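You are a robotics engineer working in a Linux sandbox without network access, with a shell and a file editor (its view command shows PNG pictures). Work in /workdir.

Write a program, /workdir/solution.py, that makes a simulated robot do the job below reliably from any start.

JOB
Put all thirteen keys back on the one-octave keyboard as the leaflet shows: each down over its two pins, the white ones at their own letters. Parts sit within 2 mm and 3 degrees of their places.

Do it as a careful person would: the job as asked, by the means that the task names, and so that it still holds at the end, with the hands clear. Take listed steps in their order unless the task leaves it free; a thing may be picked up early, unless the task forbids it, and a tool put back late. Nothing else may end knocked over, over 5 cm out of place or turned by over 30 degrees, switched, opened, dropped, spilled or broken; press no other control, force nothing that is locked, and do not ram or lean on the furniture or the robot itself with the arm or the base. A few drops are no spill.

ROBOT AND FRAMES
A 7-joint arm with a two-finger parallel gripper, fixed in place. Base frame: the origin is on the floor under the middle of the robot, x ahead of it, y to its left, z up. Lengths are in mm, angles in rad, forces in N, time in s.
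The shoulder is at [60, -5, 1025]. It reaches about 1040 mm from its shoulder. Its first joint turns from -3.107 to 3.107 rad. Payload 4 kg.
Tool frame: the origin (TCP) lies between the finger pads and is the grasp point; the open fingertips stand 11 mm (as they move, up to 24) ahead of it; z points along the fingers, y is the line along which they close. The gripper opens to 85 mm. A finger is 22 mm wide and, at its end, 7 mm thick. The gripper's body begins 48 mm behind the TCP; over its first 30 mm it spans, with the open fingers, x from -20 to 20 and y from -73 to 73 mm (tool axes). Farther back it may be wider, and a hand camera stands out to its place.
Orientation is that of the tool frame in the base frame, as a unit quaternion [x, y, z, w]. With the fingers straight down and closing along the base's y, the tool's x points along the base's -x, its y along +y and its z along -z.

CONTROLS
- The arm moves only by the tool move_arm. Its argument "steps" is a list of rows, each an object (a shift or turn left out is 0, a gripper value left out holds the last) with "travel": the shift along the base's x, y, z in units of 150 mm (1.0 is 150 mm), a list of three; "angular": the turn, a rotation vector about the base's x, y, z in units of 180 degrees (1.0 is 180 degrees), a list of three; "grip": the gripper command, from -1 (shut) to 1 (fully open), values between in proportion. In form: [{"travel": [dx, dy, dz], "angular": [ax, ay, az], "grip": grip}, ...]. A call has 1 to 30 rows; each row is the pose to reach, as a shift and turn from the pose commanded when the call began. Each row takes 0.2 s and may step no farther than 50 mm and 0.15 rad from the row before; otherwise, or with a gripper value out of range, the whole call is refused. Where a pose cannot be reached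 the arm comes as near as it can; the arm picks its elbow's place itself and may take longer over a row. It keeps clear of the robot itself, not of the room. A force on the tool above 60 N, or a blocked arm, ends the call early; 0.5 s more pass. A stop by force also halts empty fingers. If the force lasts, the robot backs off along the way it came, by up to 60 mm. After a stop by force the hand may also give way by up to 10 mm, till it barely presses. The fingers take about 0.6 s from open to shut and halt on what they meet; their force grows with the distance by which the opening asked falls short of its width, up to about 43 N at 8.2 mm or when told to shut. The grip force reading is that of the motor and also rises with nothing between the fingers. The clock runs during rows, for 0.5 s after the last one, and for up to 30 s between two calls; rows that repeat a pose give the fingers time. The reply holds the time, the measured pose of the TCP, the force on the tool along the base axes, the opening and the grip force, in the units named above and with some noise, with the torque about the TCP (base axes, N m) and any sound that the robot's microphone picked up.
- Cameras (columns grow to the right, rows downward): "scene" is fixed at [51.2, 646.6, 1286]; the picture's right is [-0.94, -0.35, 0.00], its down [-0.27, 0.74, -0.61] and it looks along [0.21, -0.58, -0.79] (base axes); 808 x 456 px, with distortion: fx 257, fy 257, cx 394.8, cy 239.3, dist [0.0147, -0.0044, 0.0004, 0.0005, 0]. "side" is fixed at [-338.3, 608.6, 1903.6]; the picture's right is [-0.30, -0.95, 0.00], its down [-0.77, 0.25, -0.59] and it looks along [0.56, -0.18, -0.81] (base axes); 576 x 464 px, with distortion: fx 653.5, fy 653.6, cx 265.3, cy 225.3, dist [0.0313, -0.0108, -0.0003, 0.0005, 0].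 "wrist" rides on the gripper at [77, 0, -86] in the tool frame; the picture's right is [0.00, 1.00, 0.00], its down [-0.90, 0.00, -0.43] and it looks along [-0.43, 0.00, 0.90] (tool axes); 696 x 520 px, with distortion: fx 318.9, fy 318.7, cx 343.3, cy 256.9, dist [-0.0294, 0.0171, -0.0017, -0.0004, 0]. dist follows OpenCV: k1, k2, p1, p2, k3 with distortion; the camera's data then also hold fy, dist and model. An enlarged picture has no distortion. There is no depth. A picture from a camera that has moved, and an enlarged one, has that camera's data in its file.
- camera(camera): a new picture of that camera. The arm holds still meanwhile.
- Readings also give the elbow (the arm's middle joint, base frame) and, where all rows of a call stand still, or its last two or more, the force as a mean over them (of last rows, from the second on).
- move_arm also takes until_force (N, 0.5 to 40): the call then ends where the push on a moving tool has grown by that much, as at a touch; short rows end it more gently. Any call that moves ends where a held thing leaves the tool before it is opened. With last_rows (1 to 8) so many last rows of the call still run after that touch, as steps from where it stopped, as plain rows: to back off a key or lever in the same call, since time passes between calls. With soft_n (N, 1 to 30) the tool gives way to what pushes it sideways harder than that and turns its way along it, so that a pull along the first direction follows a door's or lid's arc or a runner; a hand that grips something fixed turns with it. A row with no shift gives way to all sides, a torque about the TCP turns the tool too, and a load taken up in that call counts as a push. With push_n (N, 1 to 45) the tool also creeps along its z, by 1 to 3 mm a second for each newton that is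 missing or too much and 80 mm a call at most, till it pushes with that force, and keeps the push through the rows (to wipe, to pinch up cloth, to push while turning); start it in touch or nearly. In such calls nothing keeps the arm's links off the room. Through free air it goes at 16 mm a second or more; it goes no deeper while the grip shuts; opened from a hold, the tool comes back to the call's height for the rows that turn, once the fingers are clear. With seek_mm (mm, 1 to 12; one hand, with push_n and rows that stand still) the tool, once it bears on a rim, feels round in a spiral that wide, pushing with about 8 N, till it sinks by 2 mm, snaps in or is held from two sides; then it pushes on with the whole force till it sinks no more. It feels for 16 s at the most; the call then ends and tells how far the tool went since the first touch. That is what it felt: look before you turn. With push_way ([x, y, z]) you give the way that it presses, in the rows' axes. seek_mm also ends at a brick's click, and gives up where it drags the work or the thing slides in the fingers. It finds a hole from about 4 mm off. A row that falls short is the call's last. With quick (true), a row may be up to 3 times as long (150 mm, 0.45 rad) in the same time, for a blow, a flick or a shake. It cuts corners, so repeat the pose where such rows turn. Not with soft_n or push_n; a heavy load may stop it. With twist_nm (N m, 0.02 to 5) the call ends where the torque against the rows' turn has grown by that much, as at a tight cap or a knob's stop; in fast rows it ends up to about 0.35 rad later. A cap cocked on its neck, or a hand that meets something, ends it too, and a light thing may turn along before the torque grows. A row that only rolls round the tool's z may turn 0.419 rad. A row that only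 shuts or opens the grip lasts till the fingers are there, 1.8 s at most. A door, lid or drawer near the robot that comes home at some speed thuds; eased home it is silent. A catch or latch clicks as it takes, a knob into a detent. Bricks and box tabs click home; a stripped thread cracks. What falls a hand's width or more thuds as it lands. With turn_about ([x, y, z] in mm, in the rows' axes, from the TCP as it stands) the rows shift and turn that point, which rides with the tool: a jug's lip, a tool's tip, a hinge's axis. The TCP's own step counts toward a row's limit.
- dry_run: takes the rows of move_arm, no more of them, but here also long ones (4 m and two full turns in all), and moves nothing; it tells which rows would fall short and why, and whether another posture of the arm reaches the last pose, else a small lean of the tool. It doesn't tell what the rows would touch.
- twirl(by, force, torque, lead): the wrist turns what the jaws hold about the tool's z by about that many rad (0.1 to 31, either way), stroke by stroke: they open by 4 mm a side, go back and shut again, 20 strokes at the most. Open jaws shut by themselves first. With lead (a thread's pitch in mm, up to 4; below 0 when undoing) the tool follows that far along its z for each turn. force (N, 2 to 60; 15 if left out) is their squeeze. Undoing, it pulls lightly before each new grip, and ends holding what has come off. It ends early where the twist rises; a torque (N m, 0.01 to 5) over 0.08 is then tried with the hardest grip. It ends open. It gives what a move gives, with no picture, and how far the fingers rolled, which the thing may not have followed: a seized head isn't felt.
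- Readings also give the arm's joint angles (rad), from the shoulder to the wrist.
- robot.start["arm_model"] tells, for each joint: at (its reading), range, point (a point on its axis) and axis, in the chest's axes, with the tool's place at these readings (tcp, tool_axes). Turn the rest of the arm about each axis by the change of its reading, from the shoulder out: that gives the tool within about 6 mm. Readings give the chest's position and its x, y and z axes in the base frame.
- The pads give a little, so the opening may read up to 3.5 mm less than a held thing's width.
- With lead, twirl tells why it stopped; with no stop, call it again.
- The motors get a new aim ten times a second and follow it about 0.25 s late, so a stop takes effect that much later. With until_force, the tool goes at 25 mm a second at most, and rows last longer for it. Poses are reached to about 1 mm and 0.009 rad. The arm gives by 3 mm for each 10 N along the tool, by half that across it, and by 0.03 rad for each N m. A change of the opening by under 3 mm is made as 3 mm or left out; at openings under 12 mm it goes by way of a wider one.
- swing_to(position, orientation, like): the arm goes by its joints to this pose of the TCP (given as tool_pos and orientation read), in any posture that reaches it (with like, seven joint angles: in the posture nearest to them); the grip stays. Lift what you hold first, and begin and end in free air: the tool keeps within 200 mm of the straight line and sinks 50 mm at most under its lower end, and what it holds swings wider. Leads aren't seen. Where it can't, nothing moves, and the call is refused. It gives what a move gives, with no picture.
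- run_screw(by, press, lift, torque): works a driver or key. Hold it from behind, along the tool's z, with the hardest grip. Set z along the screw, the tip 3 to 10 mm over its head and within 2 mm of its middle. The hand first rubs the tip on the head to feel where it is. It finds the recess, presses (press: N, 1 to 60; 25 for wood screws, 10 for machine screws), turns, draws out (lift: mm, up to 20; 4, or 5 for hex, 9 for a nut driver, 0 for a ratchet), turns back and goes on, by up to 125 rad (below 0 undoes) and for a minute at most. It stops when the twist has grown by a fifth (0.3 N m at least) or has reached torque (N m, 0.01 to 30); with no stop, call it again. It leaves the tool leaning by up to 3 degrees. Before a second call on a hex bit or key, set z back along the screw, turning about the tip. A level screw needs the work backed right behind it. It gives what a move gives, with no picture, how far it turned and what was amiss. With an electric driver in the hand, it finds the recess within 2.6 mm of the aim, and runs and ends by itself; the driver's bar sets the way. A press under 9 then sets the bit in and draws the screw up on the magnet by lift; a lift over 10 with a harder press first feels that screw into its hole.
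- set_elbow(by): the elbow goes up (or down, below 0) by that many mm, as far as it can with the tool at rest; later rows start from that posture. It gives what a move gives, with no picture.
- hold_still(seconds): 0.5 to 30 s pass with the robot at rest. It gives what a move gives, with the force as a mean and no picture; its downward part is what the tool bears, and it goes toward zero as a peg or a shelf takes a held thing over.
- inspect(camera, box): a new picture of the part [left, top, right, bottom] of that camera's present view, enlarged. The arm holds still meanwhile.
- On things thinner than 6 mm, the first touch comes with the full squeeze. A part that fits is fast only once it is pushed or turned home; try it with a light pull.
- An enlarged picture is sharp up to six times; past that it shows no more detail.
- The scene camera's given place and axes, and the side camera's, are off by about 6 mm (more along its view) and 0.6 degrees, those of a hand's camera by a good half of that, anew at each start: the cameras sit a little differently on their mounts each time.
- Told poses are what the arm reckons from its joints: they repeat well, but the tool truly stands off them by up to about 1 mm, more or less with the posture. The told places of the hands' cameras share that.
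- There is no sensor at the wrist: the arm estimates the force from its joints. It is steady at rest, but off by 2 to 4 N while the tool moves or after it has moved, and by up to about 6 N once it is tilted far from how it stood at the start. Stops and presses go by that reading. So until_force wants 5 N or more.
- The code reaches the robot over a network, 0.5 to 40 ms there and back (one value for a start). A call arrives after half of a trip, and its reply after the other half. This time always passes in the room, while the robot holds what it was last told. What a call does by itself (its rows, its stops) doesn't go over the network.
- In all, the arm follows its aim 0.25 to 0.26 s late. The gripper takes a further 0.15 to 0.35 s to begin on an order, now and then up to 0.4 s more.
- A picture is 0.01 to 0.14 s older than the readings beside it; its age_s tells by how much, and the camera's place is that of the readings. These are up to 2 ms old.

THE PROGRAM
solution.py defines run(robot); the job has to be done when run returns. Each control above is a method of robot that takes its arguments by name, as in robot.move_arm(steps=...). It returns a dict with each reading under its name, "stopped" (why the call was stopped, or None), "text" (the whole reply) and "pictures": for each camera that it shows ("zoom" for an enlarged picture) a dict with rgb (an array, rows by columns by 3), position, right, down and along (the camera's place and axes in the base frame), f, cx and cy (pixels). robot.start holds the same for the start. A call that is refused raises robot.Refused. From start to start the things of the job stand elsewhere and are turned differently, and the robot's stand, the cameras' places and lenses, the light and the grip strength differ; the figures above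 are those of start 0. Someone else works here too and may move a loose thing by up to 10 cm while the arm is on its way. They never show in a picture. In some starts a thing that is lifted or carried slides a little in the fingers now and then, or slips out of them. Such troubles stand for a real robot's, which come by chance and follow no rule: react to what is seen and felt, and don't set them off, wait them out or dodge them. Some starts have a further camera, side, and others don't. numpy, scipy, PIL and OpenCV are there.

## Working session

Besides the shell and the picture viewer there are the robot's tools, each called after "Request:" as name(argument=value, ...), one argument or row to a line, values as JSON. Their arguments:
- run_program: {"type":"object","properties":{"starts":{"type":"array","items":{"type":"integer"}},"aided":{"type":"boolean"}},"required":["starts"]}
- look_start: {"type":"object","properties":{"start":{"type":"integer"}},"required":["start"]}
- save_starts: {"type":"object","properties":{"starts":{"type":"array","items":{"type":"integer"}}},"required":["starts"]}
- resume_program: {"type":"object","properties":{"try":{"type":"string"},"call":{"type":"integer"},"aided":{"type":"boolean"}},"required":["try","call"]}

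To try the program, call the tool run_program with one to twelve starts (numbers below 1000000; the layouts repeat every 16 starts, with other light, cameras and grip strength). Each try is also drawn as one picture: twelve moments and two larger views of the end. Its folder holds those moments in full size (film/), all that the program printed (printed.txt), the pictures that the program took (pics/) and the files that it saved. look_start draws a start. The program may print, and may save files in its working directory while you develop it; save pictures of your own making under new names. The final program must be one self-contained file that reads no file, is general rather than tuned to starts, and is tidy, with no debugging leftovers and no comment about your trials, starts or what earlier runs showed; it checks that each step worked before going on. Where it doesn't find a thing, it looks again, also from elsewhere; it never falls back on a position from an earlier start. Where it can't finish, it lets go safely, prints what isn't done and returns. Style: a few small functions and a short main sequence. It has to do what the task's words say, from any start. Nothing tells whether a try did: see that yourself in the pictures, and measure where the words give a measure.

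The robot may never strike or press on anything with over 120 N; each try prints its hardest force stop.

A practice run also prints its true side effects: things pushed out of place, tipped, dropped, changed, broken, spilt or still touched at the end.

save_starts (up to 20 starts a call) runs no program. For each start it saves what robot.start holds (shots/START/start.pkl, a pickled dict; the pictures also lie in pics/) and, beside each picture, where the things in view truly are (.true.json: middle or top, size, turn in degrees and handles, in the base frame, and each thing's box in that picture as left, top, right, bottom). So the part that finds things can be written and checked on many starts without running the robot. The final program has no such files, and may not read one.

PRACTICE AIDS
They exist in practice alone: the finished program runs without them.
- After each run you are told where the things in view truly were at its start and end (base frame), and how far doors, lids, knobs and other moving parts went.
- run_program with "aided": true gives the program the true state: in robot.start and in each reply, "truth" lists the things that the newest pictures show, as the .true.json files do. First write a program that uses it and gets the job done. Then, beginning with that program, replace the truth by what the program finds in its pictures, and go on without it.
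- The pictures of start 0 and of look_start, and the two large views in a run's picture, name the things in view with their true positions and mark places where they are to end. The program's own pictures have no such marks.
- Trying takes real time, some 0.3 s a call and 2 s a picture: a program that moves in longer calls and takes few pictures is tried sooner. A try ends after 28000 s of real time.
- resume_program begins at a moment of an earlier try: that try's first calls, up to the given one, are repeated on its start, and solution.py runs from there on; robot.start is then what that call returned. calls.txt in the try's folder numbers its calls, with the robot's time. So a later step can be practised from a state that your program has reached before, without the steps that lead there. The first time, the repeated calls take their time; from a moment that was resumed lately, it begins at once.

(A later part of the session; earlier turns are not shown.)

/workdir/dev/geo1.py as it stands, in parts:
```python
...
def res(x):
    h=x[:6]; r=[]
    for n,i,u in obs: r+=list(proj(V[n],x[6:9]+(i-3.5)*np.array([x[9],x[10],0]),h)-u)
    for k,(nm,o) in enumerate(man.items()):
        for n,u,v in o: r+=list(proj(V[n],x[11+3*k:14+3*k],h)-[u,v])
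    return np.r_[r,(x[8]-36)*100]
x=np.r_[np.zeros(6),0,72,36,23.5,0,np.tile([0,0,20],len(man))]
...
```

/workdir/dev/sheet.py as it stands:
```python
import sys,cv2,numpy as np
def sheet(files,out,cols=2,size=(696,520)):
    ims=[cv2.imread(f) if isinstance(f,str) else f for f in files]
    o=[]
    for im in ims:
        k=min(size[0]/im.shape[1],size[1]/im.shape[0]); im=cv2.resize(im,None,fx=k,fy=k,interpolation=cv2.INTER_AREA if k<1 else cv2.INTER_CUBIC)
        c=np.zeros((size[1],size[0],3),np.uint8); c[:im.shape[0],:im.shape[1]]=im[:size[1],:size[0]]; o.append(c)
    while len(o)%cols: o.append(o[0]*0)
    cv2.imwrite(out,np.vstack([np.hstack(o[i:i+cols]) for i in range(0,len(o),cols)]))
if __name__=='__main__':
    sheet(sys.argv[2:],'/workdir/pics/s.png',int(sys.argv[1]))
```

```bash
cd /workdir && cat > dev/geo2.py <<'E'
import json,cv2,numpy as np,sys,pickle
from scipy.optimize import least_squares
from scipy.spatial import ConvexHull
from scipy.spatial.transform import Rotation as Rot
from sheet import sheet
np.set_printoptions(precision=2,suppress=True,linewidth=200)
def cam(n,run='004_start2'):
    j=json.load(open(f'/workdir/runs/{run}/pics/{n:03d}_zoom.json')); j['R']=Rot.from_matrix(np.c_[j['right'],j['down'],j['along']]).as_matrix(); j['p']=np.array(j['position'])
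    j['bgr']=cv2.imread(f'/workdir/runs/{run}/pics/{n:03d}_zoom.png'); j['im']=cv2.GaussianBlur(j['bgr'].astype(np.float32),(0,0),0.7); j['n']=n; return j
def campose(j,h,d=np.zeros(6)): return Rot.from_rotvec(d[3:]).as_matrix()@j['R']@Rot.from_rotvec(h[3:]).as_matrix(), j['p']+j['R']@h[:3]+d[:3]
def proj(j,q): return q[...,:2]/q[...,2:]*j['f']+[j['cx'],j['cy']]
def line(a,b,n,r=0):
    a,b=np.array(a,float),np.array(b,float); t=(np.arange(n)[:,None]+.5)/n
    return np.c_[a+t*(b-a),np.tile((b-a)/np.linalg.norm(b-a),(n,1)),np.full(n,r)]
def circ(c,r,n):
    t=np.arange(n)*2*np.pi/n
    return np.c_[c[0]+r*np.cos(t),c[1]+r*np.sin(t),np.full(n,c[2]),-np.sin(t),np.cos(t),0*t,0*t]
def box(x0,x1,y0,y1,z0,z1): return np.array([[x,y,z] for x in(x0,x1) for y in(y0,y1) for z in(z0,z1)],float)
def pts(E,eye):
    s=np.cross(E[:,3:6],E[:,:3]-eye); return E[:,:3]+s/np.linalg.norm(s,axis=1,keepdims=True)*E[:,6:7]
def hidden(P,eye,solids,m=0.3):
    out=np.zeros(len(P),bool)
    for s in solids:
        eq=ConvexHull(s).equations; a=P@eq[:,:3].T+eq[:,3]+m; b=(eye-P)@eq[:,:3].T; t=-a/np.where(abs(b)<1e-9,1e-9,b)
        out|=np.where(b<0,t,0).max(1).clip(0)<np.where(b>=0,t,1).min(1)
    return out
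def search(j,u,n,rad):
    s=np.arange(-rad-1,rad+1.01,.5); t=np.c_[-n[:,1],n[:,0]]
    prof=0
    for k in(-1,0,1):
        g=(u[:,None]+s[None,:,None]*n[:,None]+k*t[:,None]).astype(np.float32); prof=prof+cv2.remap(j['im'],g[...,0],g[...,1],cv2.INTER_CUBIC)/3
    G=np.linalg.norm(prof[:,2:]-prof[:,:-2],axis=2); s=s[1:-1]
    pk=(G[:,1:-1]>G[:,2:])&(G[:,1:-1]>=G[:,:-2]); sc=G[:,1:-1]*pk*np.exp(-(s[1:-1]/rad)**2); i=sc.argmax(1)+1; r=np.arange(len(u))
    a,b,c=G[r,i-1],G[r,i],G[r,i+1]; off=s[i]+.25*(a-c)/np.minimum(a-2*b+c,-1e-6)
    return u+off[:,None]*n,sc.max(1)
def fit(V,model,par,T0,h,rads,freeh=True,fixed=(),minG=4,dsig=(0.3,0.0005),keep=None):
    names=[k for k in par if k not in fixed]; x=np.r_[np.zeros(6),h,[par[k] for k in names],np.zeros(6*len(V))]; x0=x.copy()
    def unpack(x):
        p=dict(par); p.update(zip(names,x[12:12+len(names)])); E,S=model(p)
        R=T0[0]@Rot.from_rotvec(x[3:6]).as_matrix(); t=T0[1]+x[:3]; out=[]
        for j,d in zip(V,x[12+len(names):].reshape(-1,6)):
            Rc,pc=campose(j,x[6:12],d); eye=R.T@(pc-t); out.append((eye,R.T@Rc))
        return p,E,S,out,(R,t)
    for rad in rads:
        p,E,S,C,_=unpack(x); M=[]
        for j,(eye,R) in zip(V,C):
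            P=pts(E,eye); u=proj(j,(P-eye)@R); t=proj(j,(P+E[:,3:6]*.1-eye)@R)-u; L=np.linalg.norm(t,axis=1); t/=L[:,None]; n=np.c_[t[:,1],-t[:,0]]
            ok=~hidden(P,eye,S)&(u>5).all(1)&(u<[690,512]).all(1)&(L*np.linalg.norm(P-eye,axis=1)/j['f']>0.025)
            if keep: ok&=keep(E,P,eye)
            q,g=search(j,u,n,rad); ok&=g>minG; M.append((ok,q[ok],n[ok]))
        def res(x):
            p,E,S,C,_=unpack(x)
            r=[((proj(j,(pts(E[ok],eye)-eye)@R)-q)*n).sum(1) for j,(eye,R),(ok,q,n) in zip(V,C,M)]
            r=np.concatenate(r); k=max(rad/6,.3); r=np.sign(r)*k*np.sqrt(np.log1p((r/k)**2))/.3
            return np.r_[r,(x[6:12]-x0[6:12])*(0.01 if freeh else 1e4)*np.repeat([1,100],3),(x-x0)[12:12+len(names)]*.3,(x[12+len(names):].reshape(-1,6)/np.repeat(dsig,3)).ravel()]
        s=least_squares(res,x,x_scale='jac',max_nfev=8); x=s.x
    p,E,S,C,T=unpack(x); ims=[]
    for j,(eye,R),(ok,q,n) in zip(V,C,M):
        u=proj(j,(pts(E[ok],eye)-eye)@R); r=((u-q)*n).sum(1); im=cv2.resize(j['bgr'],None,fx=2,fy=2,interpolation=cv2.INTER_CUBIC); print(j['n'],ok.sum(),np.median(abs(r)).round(2),end='; ')
        for a,e in zip(u,r): cv2.circle(im,tuple(((a*2+.5)*16).astype(int)),16,(0,255,0) if abs(e)<.5 else (255,0,255),-1,cv2.LINE_AA,4)
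        ims.append(im)
    print('\nh',x[6:9],np.degrees(x[9:12]),'T',T[1],Rot.from_matrix(T[0]).as_euler('xyz',degrees=True)); print({k:round(float(v),2) for k,v in p.items()})
    return p,T,x[6:12],ims,x[12+len(names):].reshape(-1,6)
BL=[1,3,6,8,10]
def chassis(p):
    E=[];S=[box(-125,125,56,92,0,35.5),box(-125,-97,-92,54,0,24),box(97,125,-92,54,0,24)]
    for i in range(8): E.append(circ([p['dx']+(i-3.5)*p['pitch'],p['dy'],36],p['dr'],24))
    pins=[(p[f'r{i}'],p['ry'],p['rz']) for i in range(13)]+[(p[f'f{i}'],p['fy'],p['fz']) for i in range(8)]+[(p[f'b{i}'],p['by'],p['bz']) for i in BL]
    for x,y,z in pins:
        for s in(-1,1): E.append(line([x,y,p['bed']+1],[x,y,z-4],4,s*p['pr']))
        E.append(circ([x,y,z],p['tr'],6)); E.append(circ([x,y,p['bed']],p['pr'],8))
        S.append(np.vstack([circ([x,y,p['bed']],2.25,10)[:,:3],circ([x,y,z-3],2.25,10)[:,:3]]))
    b=p['bev']
    for s in(-1,1):
        E.append(line([s*(p['hx']-b),60,36-b],[s*(p['hx']-b),86,36-b],8,-s*b))
    E.append(line([-118,p['hy']-b,36-b],[118,p['hy']-b,36-b],40,b))
    E.append(line([-90,p['felt'],p['bed']],[90,p['felt'],p['bed']],30))
    return np.vstack(E),S
if __name__=='__main__':
    V=[cam(n) for n in (3,6,8,10,13,15,18,20,23,26,24,27)]
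    par=dict(dx=0,dy=72,dr=7.5,pitch=23.5,ry=39,rz=37.3,fy=-64.5,fz=32,by=-19,bz=32,bed=21.7,pr=2,tr=.6,hx=125,hy=92,bev=2,felt=-90)
    rx=np.array([-86.7,-72.2,-57.6,-43.5,-29.4,-15.3,-1.7,12.3,26.4,39.5,53.1,67.6,86.3])*.975-2
    par.update({f'r{i}':rx[i] for i in range(13)}); par.update({f'b{i}':rx[i] for i in BL}); par.update({f'f{i}':(i-3.5)*23.5 for i in range(8)})
    T=(Rot.from_euler('z',-45,degrees=True).as_matrix(),np.array([495,453,746.]))
    h=np.array(eval(sys.argv[1]))
    p,T,h,ims,d=fit(V[:10],chassis,par,T,h,(8,6,4,3),fixed=list(par))
    p,T,h,ims,d=fit(V,chassis,p,T,h,(4,3,2,2),fixed=('dx','dy','pitch','bev'))
    print(np.c_[d[:,:3],np.degrees(d[:,3:])])
    pickle.dump(h,open('h2.pkl','wb'))
    sheet([ims[3],ims[10]],'/workdir/pics/s.png',1,(1392,1040))
E
cd dev; sed -i 's/(x\[8\]-36)\*100\]/(x[8]-36)*100,(x[9]-23.5)*1e4]/' geo1.py; python3 geo1.py | tail -9
```

```text
[ 0.59  5.93 -4.29] [ 0.44 -0.38 -0.59] [-0.04 72.02 36.   23.5   0.13] 1.2457166577228176
fpt [ 83.4  -65.27  31.01]
fpb [ 83.89 -64.96  20.68]
bpt [ 51.24 -19.51  31.36]
bpb [ 51.31 -19.3   20.82]
rpt [83.25 39.23 37.1 ]
rpb [83.05 39.82 20.64]
ck1 [-127.19  -99.92   21.62]
ck2 [-99.09 -94.66  21.15]
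```

```bash
cd /workdir/dev; time python3 geo2.py "[0.59,5.93,-4.29,.0077,-.0066,-.0103]"
```

```text
3 615 0.56; 6 641 0.51; 8 653 0.54; 10 617 0.64; 13 750 0.61; 15 605 0.65; 18 683 0.47; 20 654 0.55; 23 667 0.35; 26 656 0.48; 
h [-0.81  2.06 -1.09] [-0.11 -0.07 -0.61] T [495.11 453.1  742.88] [  0.66  -0.05 -44.65]
{'dx': 0.0, 'dy': 72.0, 'dr': 7.5, 'pitch': 23.5, 'ry': 39.0, 'rz': 37.3, 'fy': -64.5, 'fz': 32.0, 'by': -19.0, 'bz': 32.0, 'bed': 21.7, 'pr': 2.0, 'tr': 0.6, 'hx': 125.0, 'hy': 92.0, 'bev': 2.0, 'felt': -90.0, 'r0': -86.53, 'r1': -72.39, 'r2': -58.16, 'r3': -44.41, 'r4': -30.66, 'r5': -16.92, 'r6': -3.66, 'r7': 9.99, 'r8': 23.74, 'r9': 36.51, 'r10': 49.77, 'r11': 63.91, 'r12': 82.14, 'b1': -72.39, 'b3': -44.41, 'b6': -3.66, 'b8': 23.74, 'b10': 49.77, 'f0': -82.25, 'f1': -58.75, 'f2': -35.25, 'f3': -11.75, 'f4': 11.75, 'f5': 35.25, 'f6': 58.75, 'f7': 82.25}
3 617 0.07; 6 594 0.07; 8 623 0.07; 10 614 0.07; 13 745 0.08; 15 598 0.07; 18 641 0.07; 20 653 0.07; 23 700 0.11; 26 652 0.08; 24 455 0.11; 27 350 0.12; 
h [-0.46  0.83  0.29] [-0.31 -0.24 -0.12] T [494.62 452.26 743.05] [ -0.08  -0.04 -45.04]
{'dx': 0.0, 'dy': 72.0, 'dr': 7.48, 'pitch': 23.5, 'ry': 40.02, 'rz': 37.3, 'fy': -63.03, 'fz': 31.79, 'by': -18.0, 'bz': 31.81, 'bed': 21.36, 'pr': 1.96, 'tr': 0.48, 'hx': 124.46, 'hy': 91.93, 'bev': 2.0, 'felt': -88.1, 'r0': -86.77, 'r1': -72.76, 'r2': -58.76, 'r3': -44.76, 'r4': -30.77, 'r5': -16.84, 'r6': -3.38, 'r7': 10.05, 'r8': 23.48, 'r9': 36.93, 'r10': 50.38, 'r11': 63.81, 'r12': 82.26, 'b1': -72.8, 'b3': -44.78, 'b6': -3.38, 'b8': 23.5, 'b10': 50.39, 'f0': -82.33, 'f1': -58.8, 'f2': -35.29, 'f3': -11.78, 'f4': 11.73, 'f5': 35.24, 'f6': 58.76, 'f7': 82.27}
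[[-0.05  0.08  0.28 -0.02  0.02  0.03]
 [-0.26 -0.   -0.03 -0.    0.02  0.  ]
 [-0.02 -0.06 -0.22  0.01 -0.01 -0.05]
 [ 0.14 -0.1  -0.36  0.01  0.02 -0.05]
 [ 0.13  0.18 -0.26 -0.03  0.01  0.01]
 [-0.16 -0.14 -0.39 -0.01 -0.   -0.05]
 [-0.16 -0.21  0.08  0.01 -0.01 -0.01]
 [-0.07 -0.04  0.16 -0.02  0.01 -0.01]
 [ 0.02  0.06  0.41  0.04 -0.02  0.02]
 [ 0.19  0.07  0.05  0.01  0.01  0.05]
 [ 0.03  0.1   0.3   0.02 -0.02  0.  ]
 [ 0.19  0.07 -0.02  0.01  0.    0.04]]
real	0m45.894s
user	0m57.289s
sys	0m0.303s
```

View /workdir/pics/s.png

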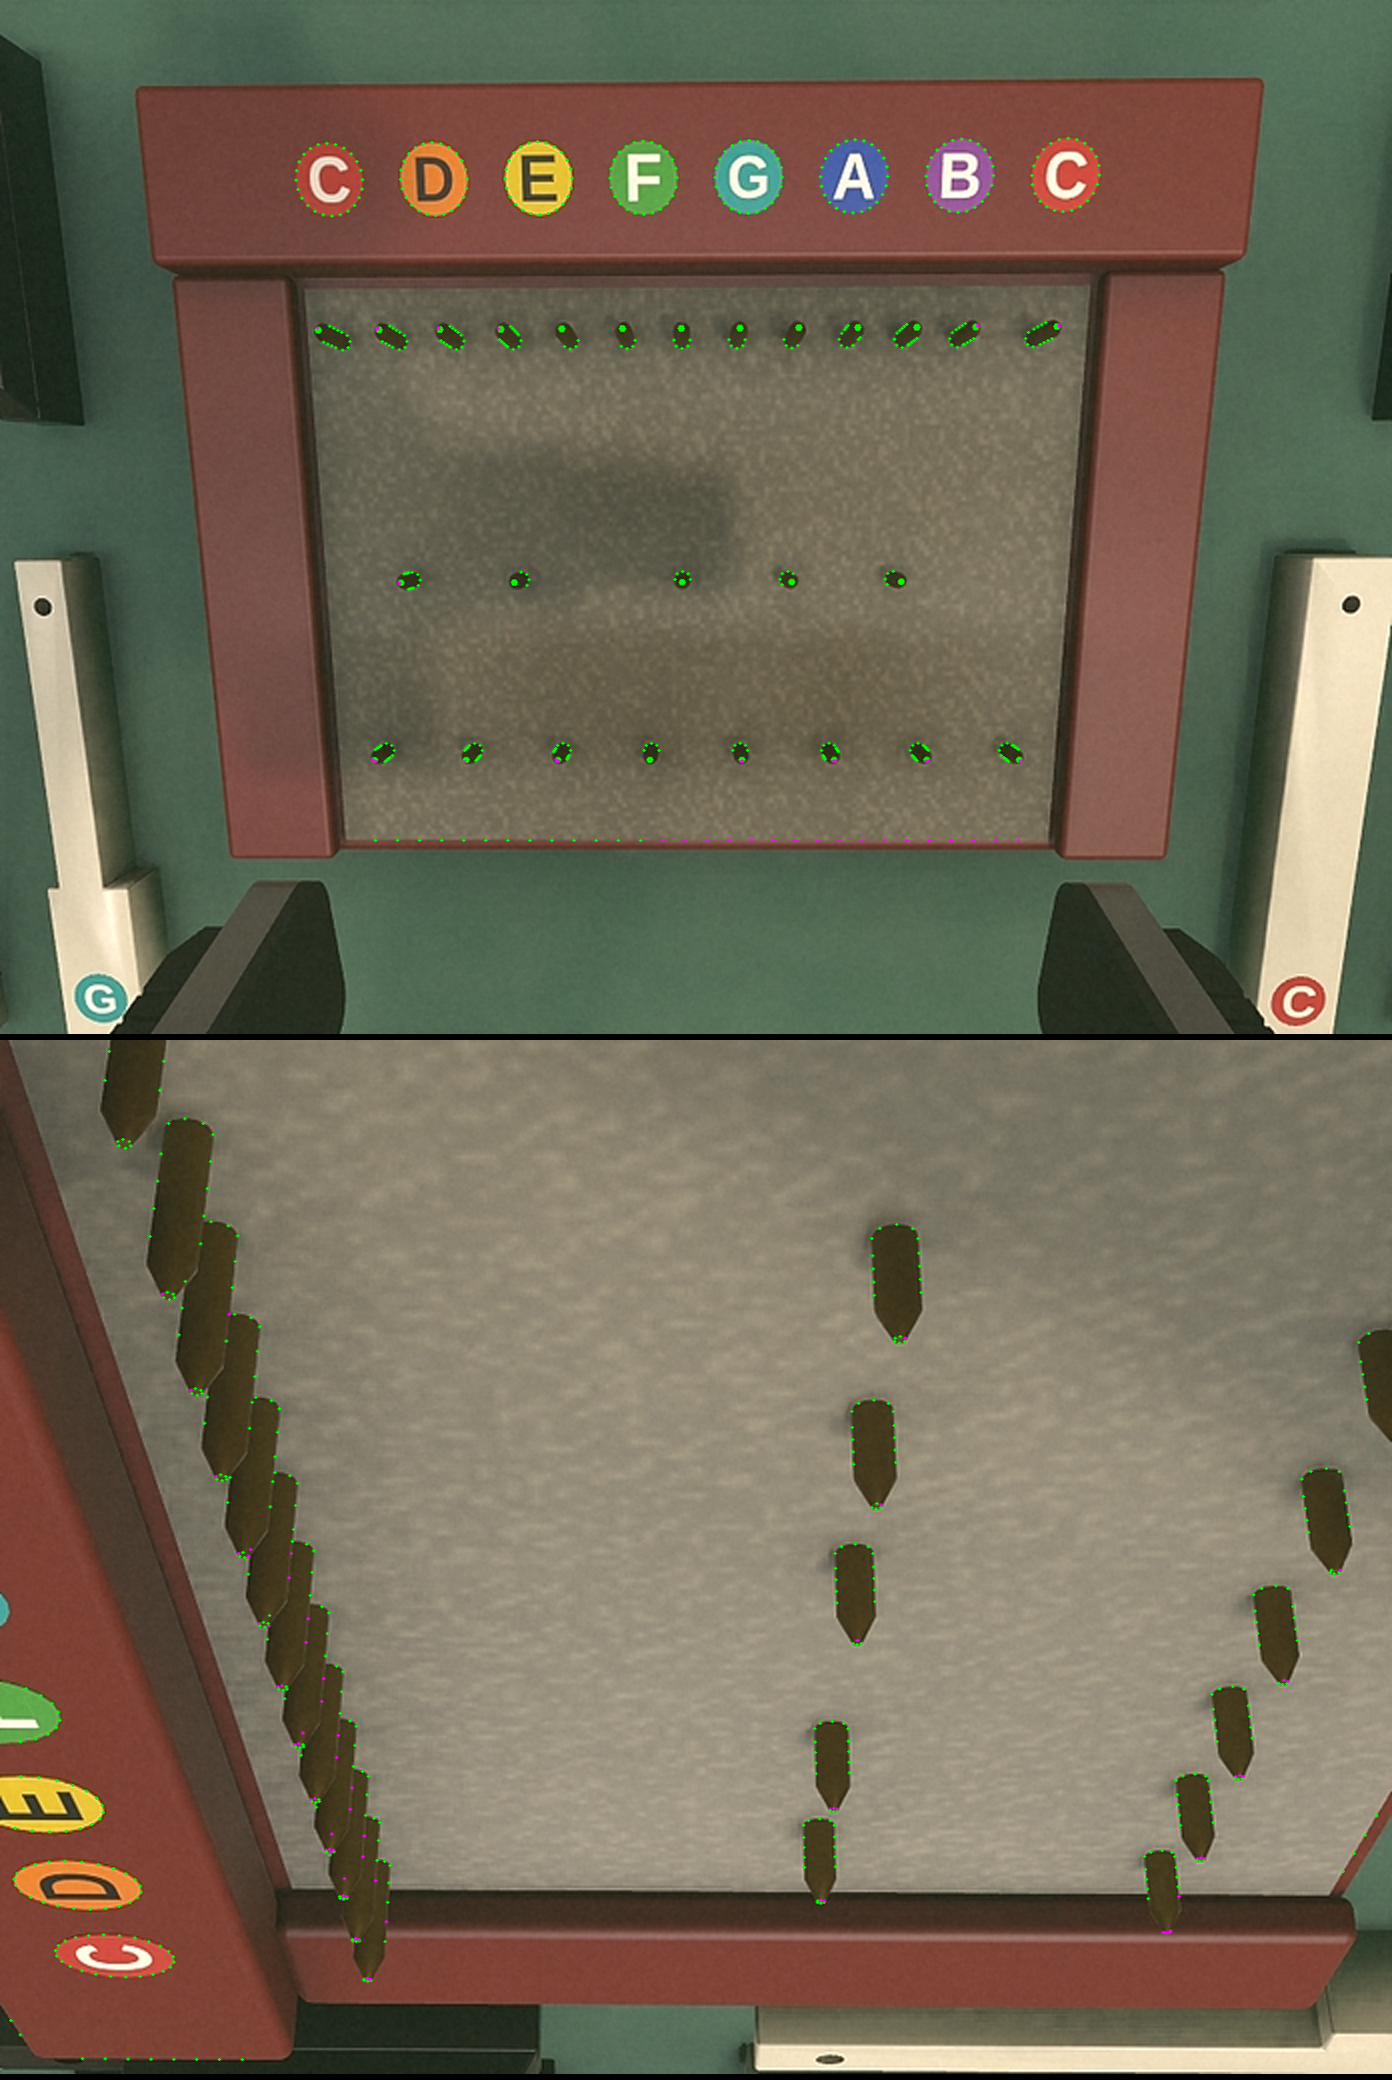

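```bash
cd /workdir/dev; cat > geo3.py <<'E'
from geo2 import *
h=pickle.load(open('h2.pkl','rb'))
def loop(P,step=4):
    return np.vstack([line(a,b,n) for a,b,n in zip(P,np.roll(P,-1,0),step)])
def white(p):
    l,r,w,s=p['l'],p['r'],p['w'],p['sh']
    o=np.array([[-w,p['y0']],[w,p['y0']],[w,s],[r+1e-3,s],[r,p['y1']],[l,p['y1']],[l-1e-3,s],[-w,s]])
    n=[6,12,2*(p0['w']-p0['r']>2),20,4,20,2*(p0['w']+p0['l']>2),12]
    E=[loop(np.c_[o,np.full(8,18)],n),loop(np.c_[o,np.full(8,p['z0'])],n),circ([p['hx'],p['hy'],18],p['hr'],16),circ([p['dx'],p['dy'],p['dz']],p['dr'],24)]
    return np.vstack(E),[box(-w,w,-88,s,0,18),box(l,r,-88,52,0,18)]
R=Rot.from_euler('z',-45,degrees=True).as_matrix()
out=[]
for nm,c,l,r,vs in (('C8',(556,274),-11.25,11.25,(30,32,36,60)),('C',(593,238),-11.25,2.25,(30,32,36)),('A',(629,201),-4.5,7.88,(30,32,36)),('D',(280,550),-6.75,6.75,(39,41,45)),('B',(243,587),-1.1,11.25,(39,41,45))):
    print(nm)
    p0=dict(l=l,r=r,w=11.25,sh=-38,y0=-88,y1=52,z0=0,hx=(l+r)/2,hy=40,hr=2.4,dx=0,dy=-72,dr=8,dz=18)
    V=[cam(n) for n in vs]; T=(R,np.array([*c,744.4])+R@[0,18,0])
    p,T,_,ims,d=fit(V,white,p0,T,h,(6,4,3),False,fixed=list(p0))
    p,T,_,ims,d=fit(V,white,p0,T,h,(4,3,2),False,fixed=['hy','y0'])
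    if nm=='A': out.append(ims[1])
def black(p):
    w=p['w']; o=np.array([[-w,p['y0']],[w,p['y0']],[w,p['y1']],[-w,p['y1']]])
    lo=np.c_[o,np.full(4,p['z0'])]; mid=np.c_[o,np.full(4,18)]
    m2=np.array([[-w,p['y0'],18],[w,p['y0'],18],[w,p['m1'],18],[-w,p['m1'],18]]); t=p['t']
    top=np.array([[-t,p['t0'],p['z1']],[t,p['t0'],p['z1']],[t,p['t1'],p['z1']],[-t,p['t1'],p['z1']]])
    n=[6,25,6,25]
    E=[loop(lo,n),loop(mid,n),loop(top,n),circ([0,40,18],p['hr'],16)]+[line(a,b,6) for a,b in zip(lo,mid)]+[line(a,b,6) for a,b in zip(m2,top)]
    return np.vstack(E),[np.vstack([lo,mid]),np.vstack([m2-[0,0,1],top])]
p0=dict(w=5.75,y0=-36,y1=52,z0=0,m1=28,t=4.75,t0=-30,t1=28,z1=30,hr=2.4)
V=[cam(n) for n in (48,50,53,56)]; T=(R,np.array([718,322,744.4])+R@[0,-8,0])
p,T,_,ims,d=fit(V,black,p0,T,h,(12,8,6),False,fixed=list(p0),minG=2)
p,T,_,ims,d=fit(V,black,p0,T,h,(12,8,5,3,2),False,minG=2)
sheet(out+[cv2.convertScaleAbs(i,alpha=2) for i in ims[::2]+ims[3:]],'/workdir/pics/s.png',2,(928,694))
E
python3 geo3.py | grep -v "^h\|^[0-9]" | awk 'NR%3!=2 || NR>15'
```

```text
C8
{'l': -11.1, 'r': 11.12, 'w': 11.13, 'sh': -38.0, 'y0': -88.0, 'y1': 51.82, 'z0': 0.48, 'hx': -0.05, 'hy': 40.0, 'hr': 2.28, 'dx': 0.0, 'dy': -71.13, 'dr': 7.49, 'dz': 18.29}
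C
{'l': -11.15, 'r': 2.14, 'w': 11.12, 'sh': -38.07, 'y0': -88.0, 'y1': 51.76, 'z0': 0.4, 'hx': -4.51, 'hy': 40.0, 'hr': 2.26, 'dx': -0.0, 'dy': -71.12, 'dr': 7.48, 'dz': 18.32}
A
{'l': -4.39, 'r': 7.79, 'w': 11.13, 'sh': -38.17, 'y0': -88.0, 'y1': 51.76, 'z0': 0.58, 'hx': 1.71, 'hy': 40.0, 'hr': 2.26, 'dx': -0.01, 'dy': -71.12, 'dr': 7.48, 'dz': 18.39}
D
{'l': -6.65, 'r': 6.64, 'w': 11.14, 'sh': -38.14, 'y0': -88.0, 'y1': 51.74, 'z0': 0.65, 'hx': -0.02, 'hy': 40.0, 'hr': 2.25, 'dx': -0.02, 'dy': -71.1, 'dr': 7.49, 'dz': 18.37}
B
{'l': -1.01, 'r': 11.12, 'w': 11.15, 'sh': -38.15, 'y0': -88.0, 'y1': 51.75, 'z0': 0.32, 'hx': 5.03, 'hy': 40.0, 'hr': 2.26, 'dx': 0.0, 'dy': -71.09, 'dr': 7.48, 'dz': 18.41}
{'w': 5.75, 'y0': -36.0, 'y1': 52.0, 'z0': 0.0, 'm1': 28.0, 't': 4.75, 't0': -30.0, 't1': 28.0, 'z1': 30.0, 'hr': 2.4}
{'w': 5.54, 'y0': -35.69, 'y1': 51.83, 'z0': -0.95, 'm1': 27.73, 't': 4.13, 't0': -29.76, 't1': 29.28, 'z1': 29.18, 'hr': 2.32}
```

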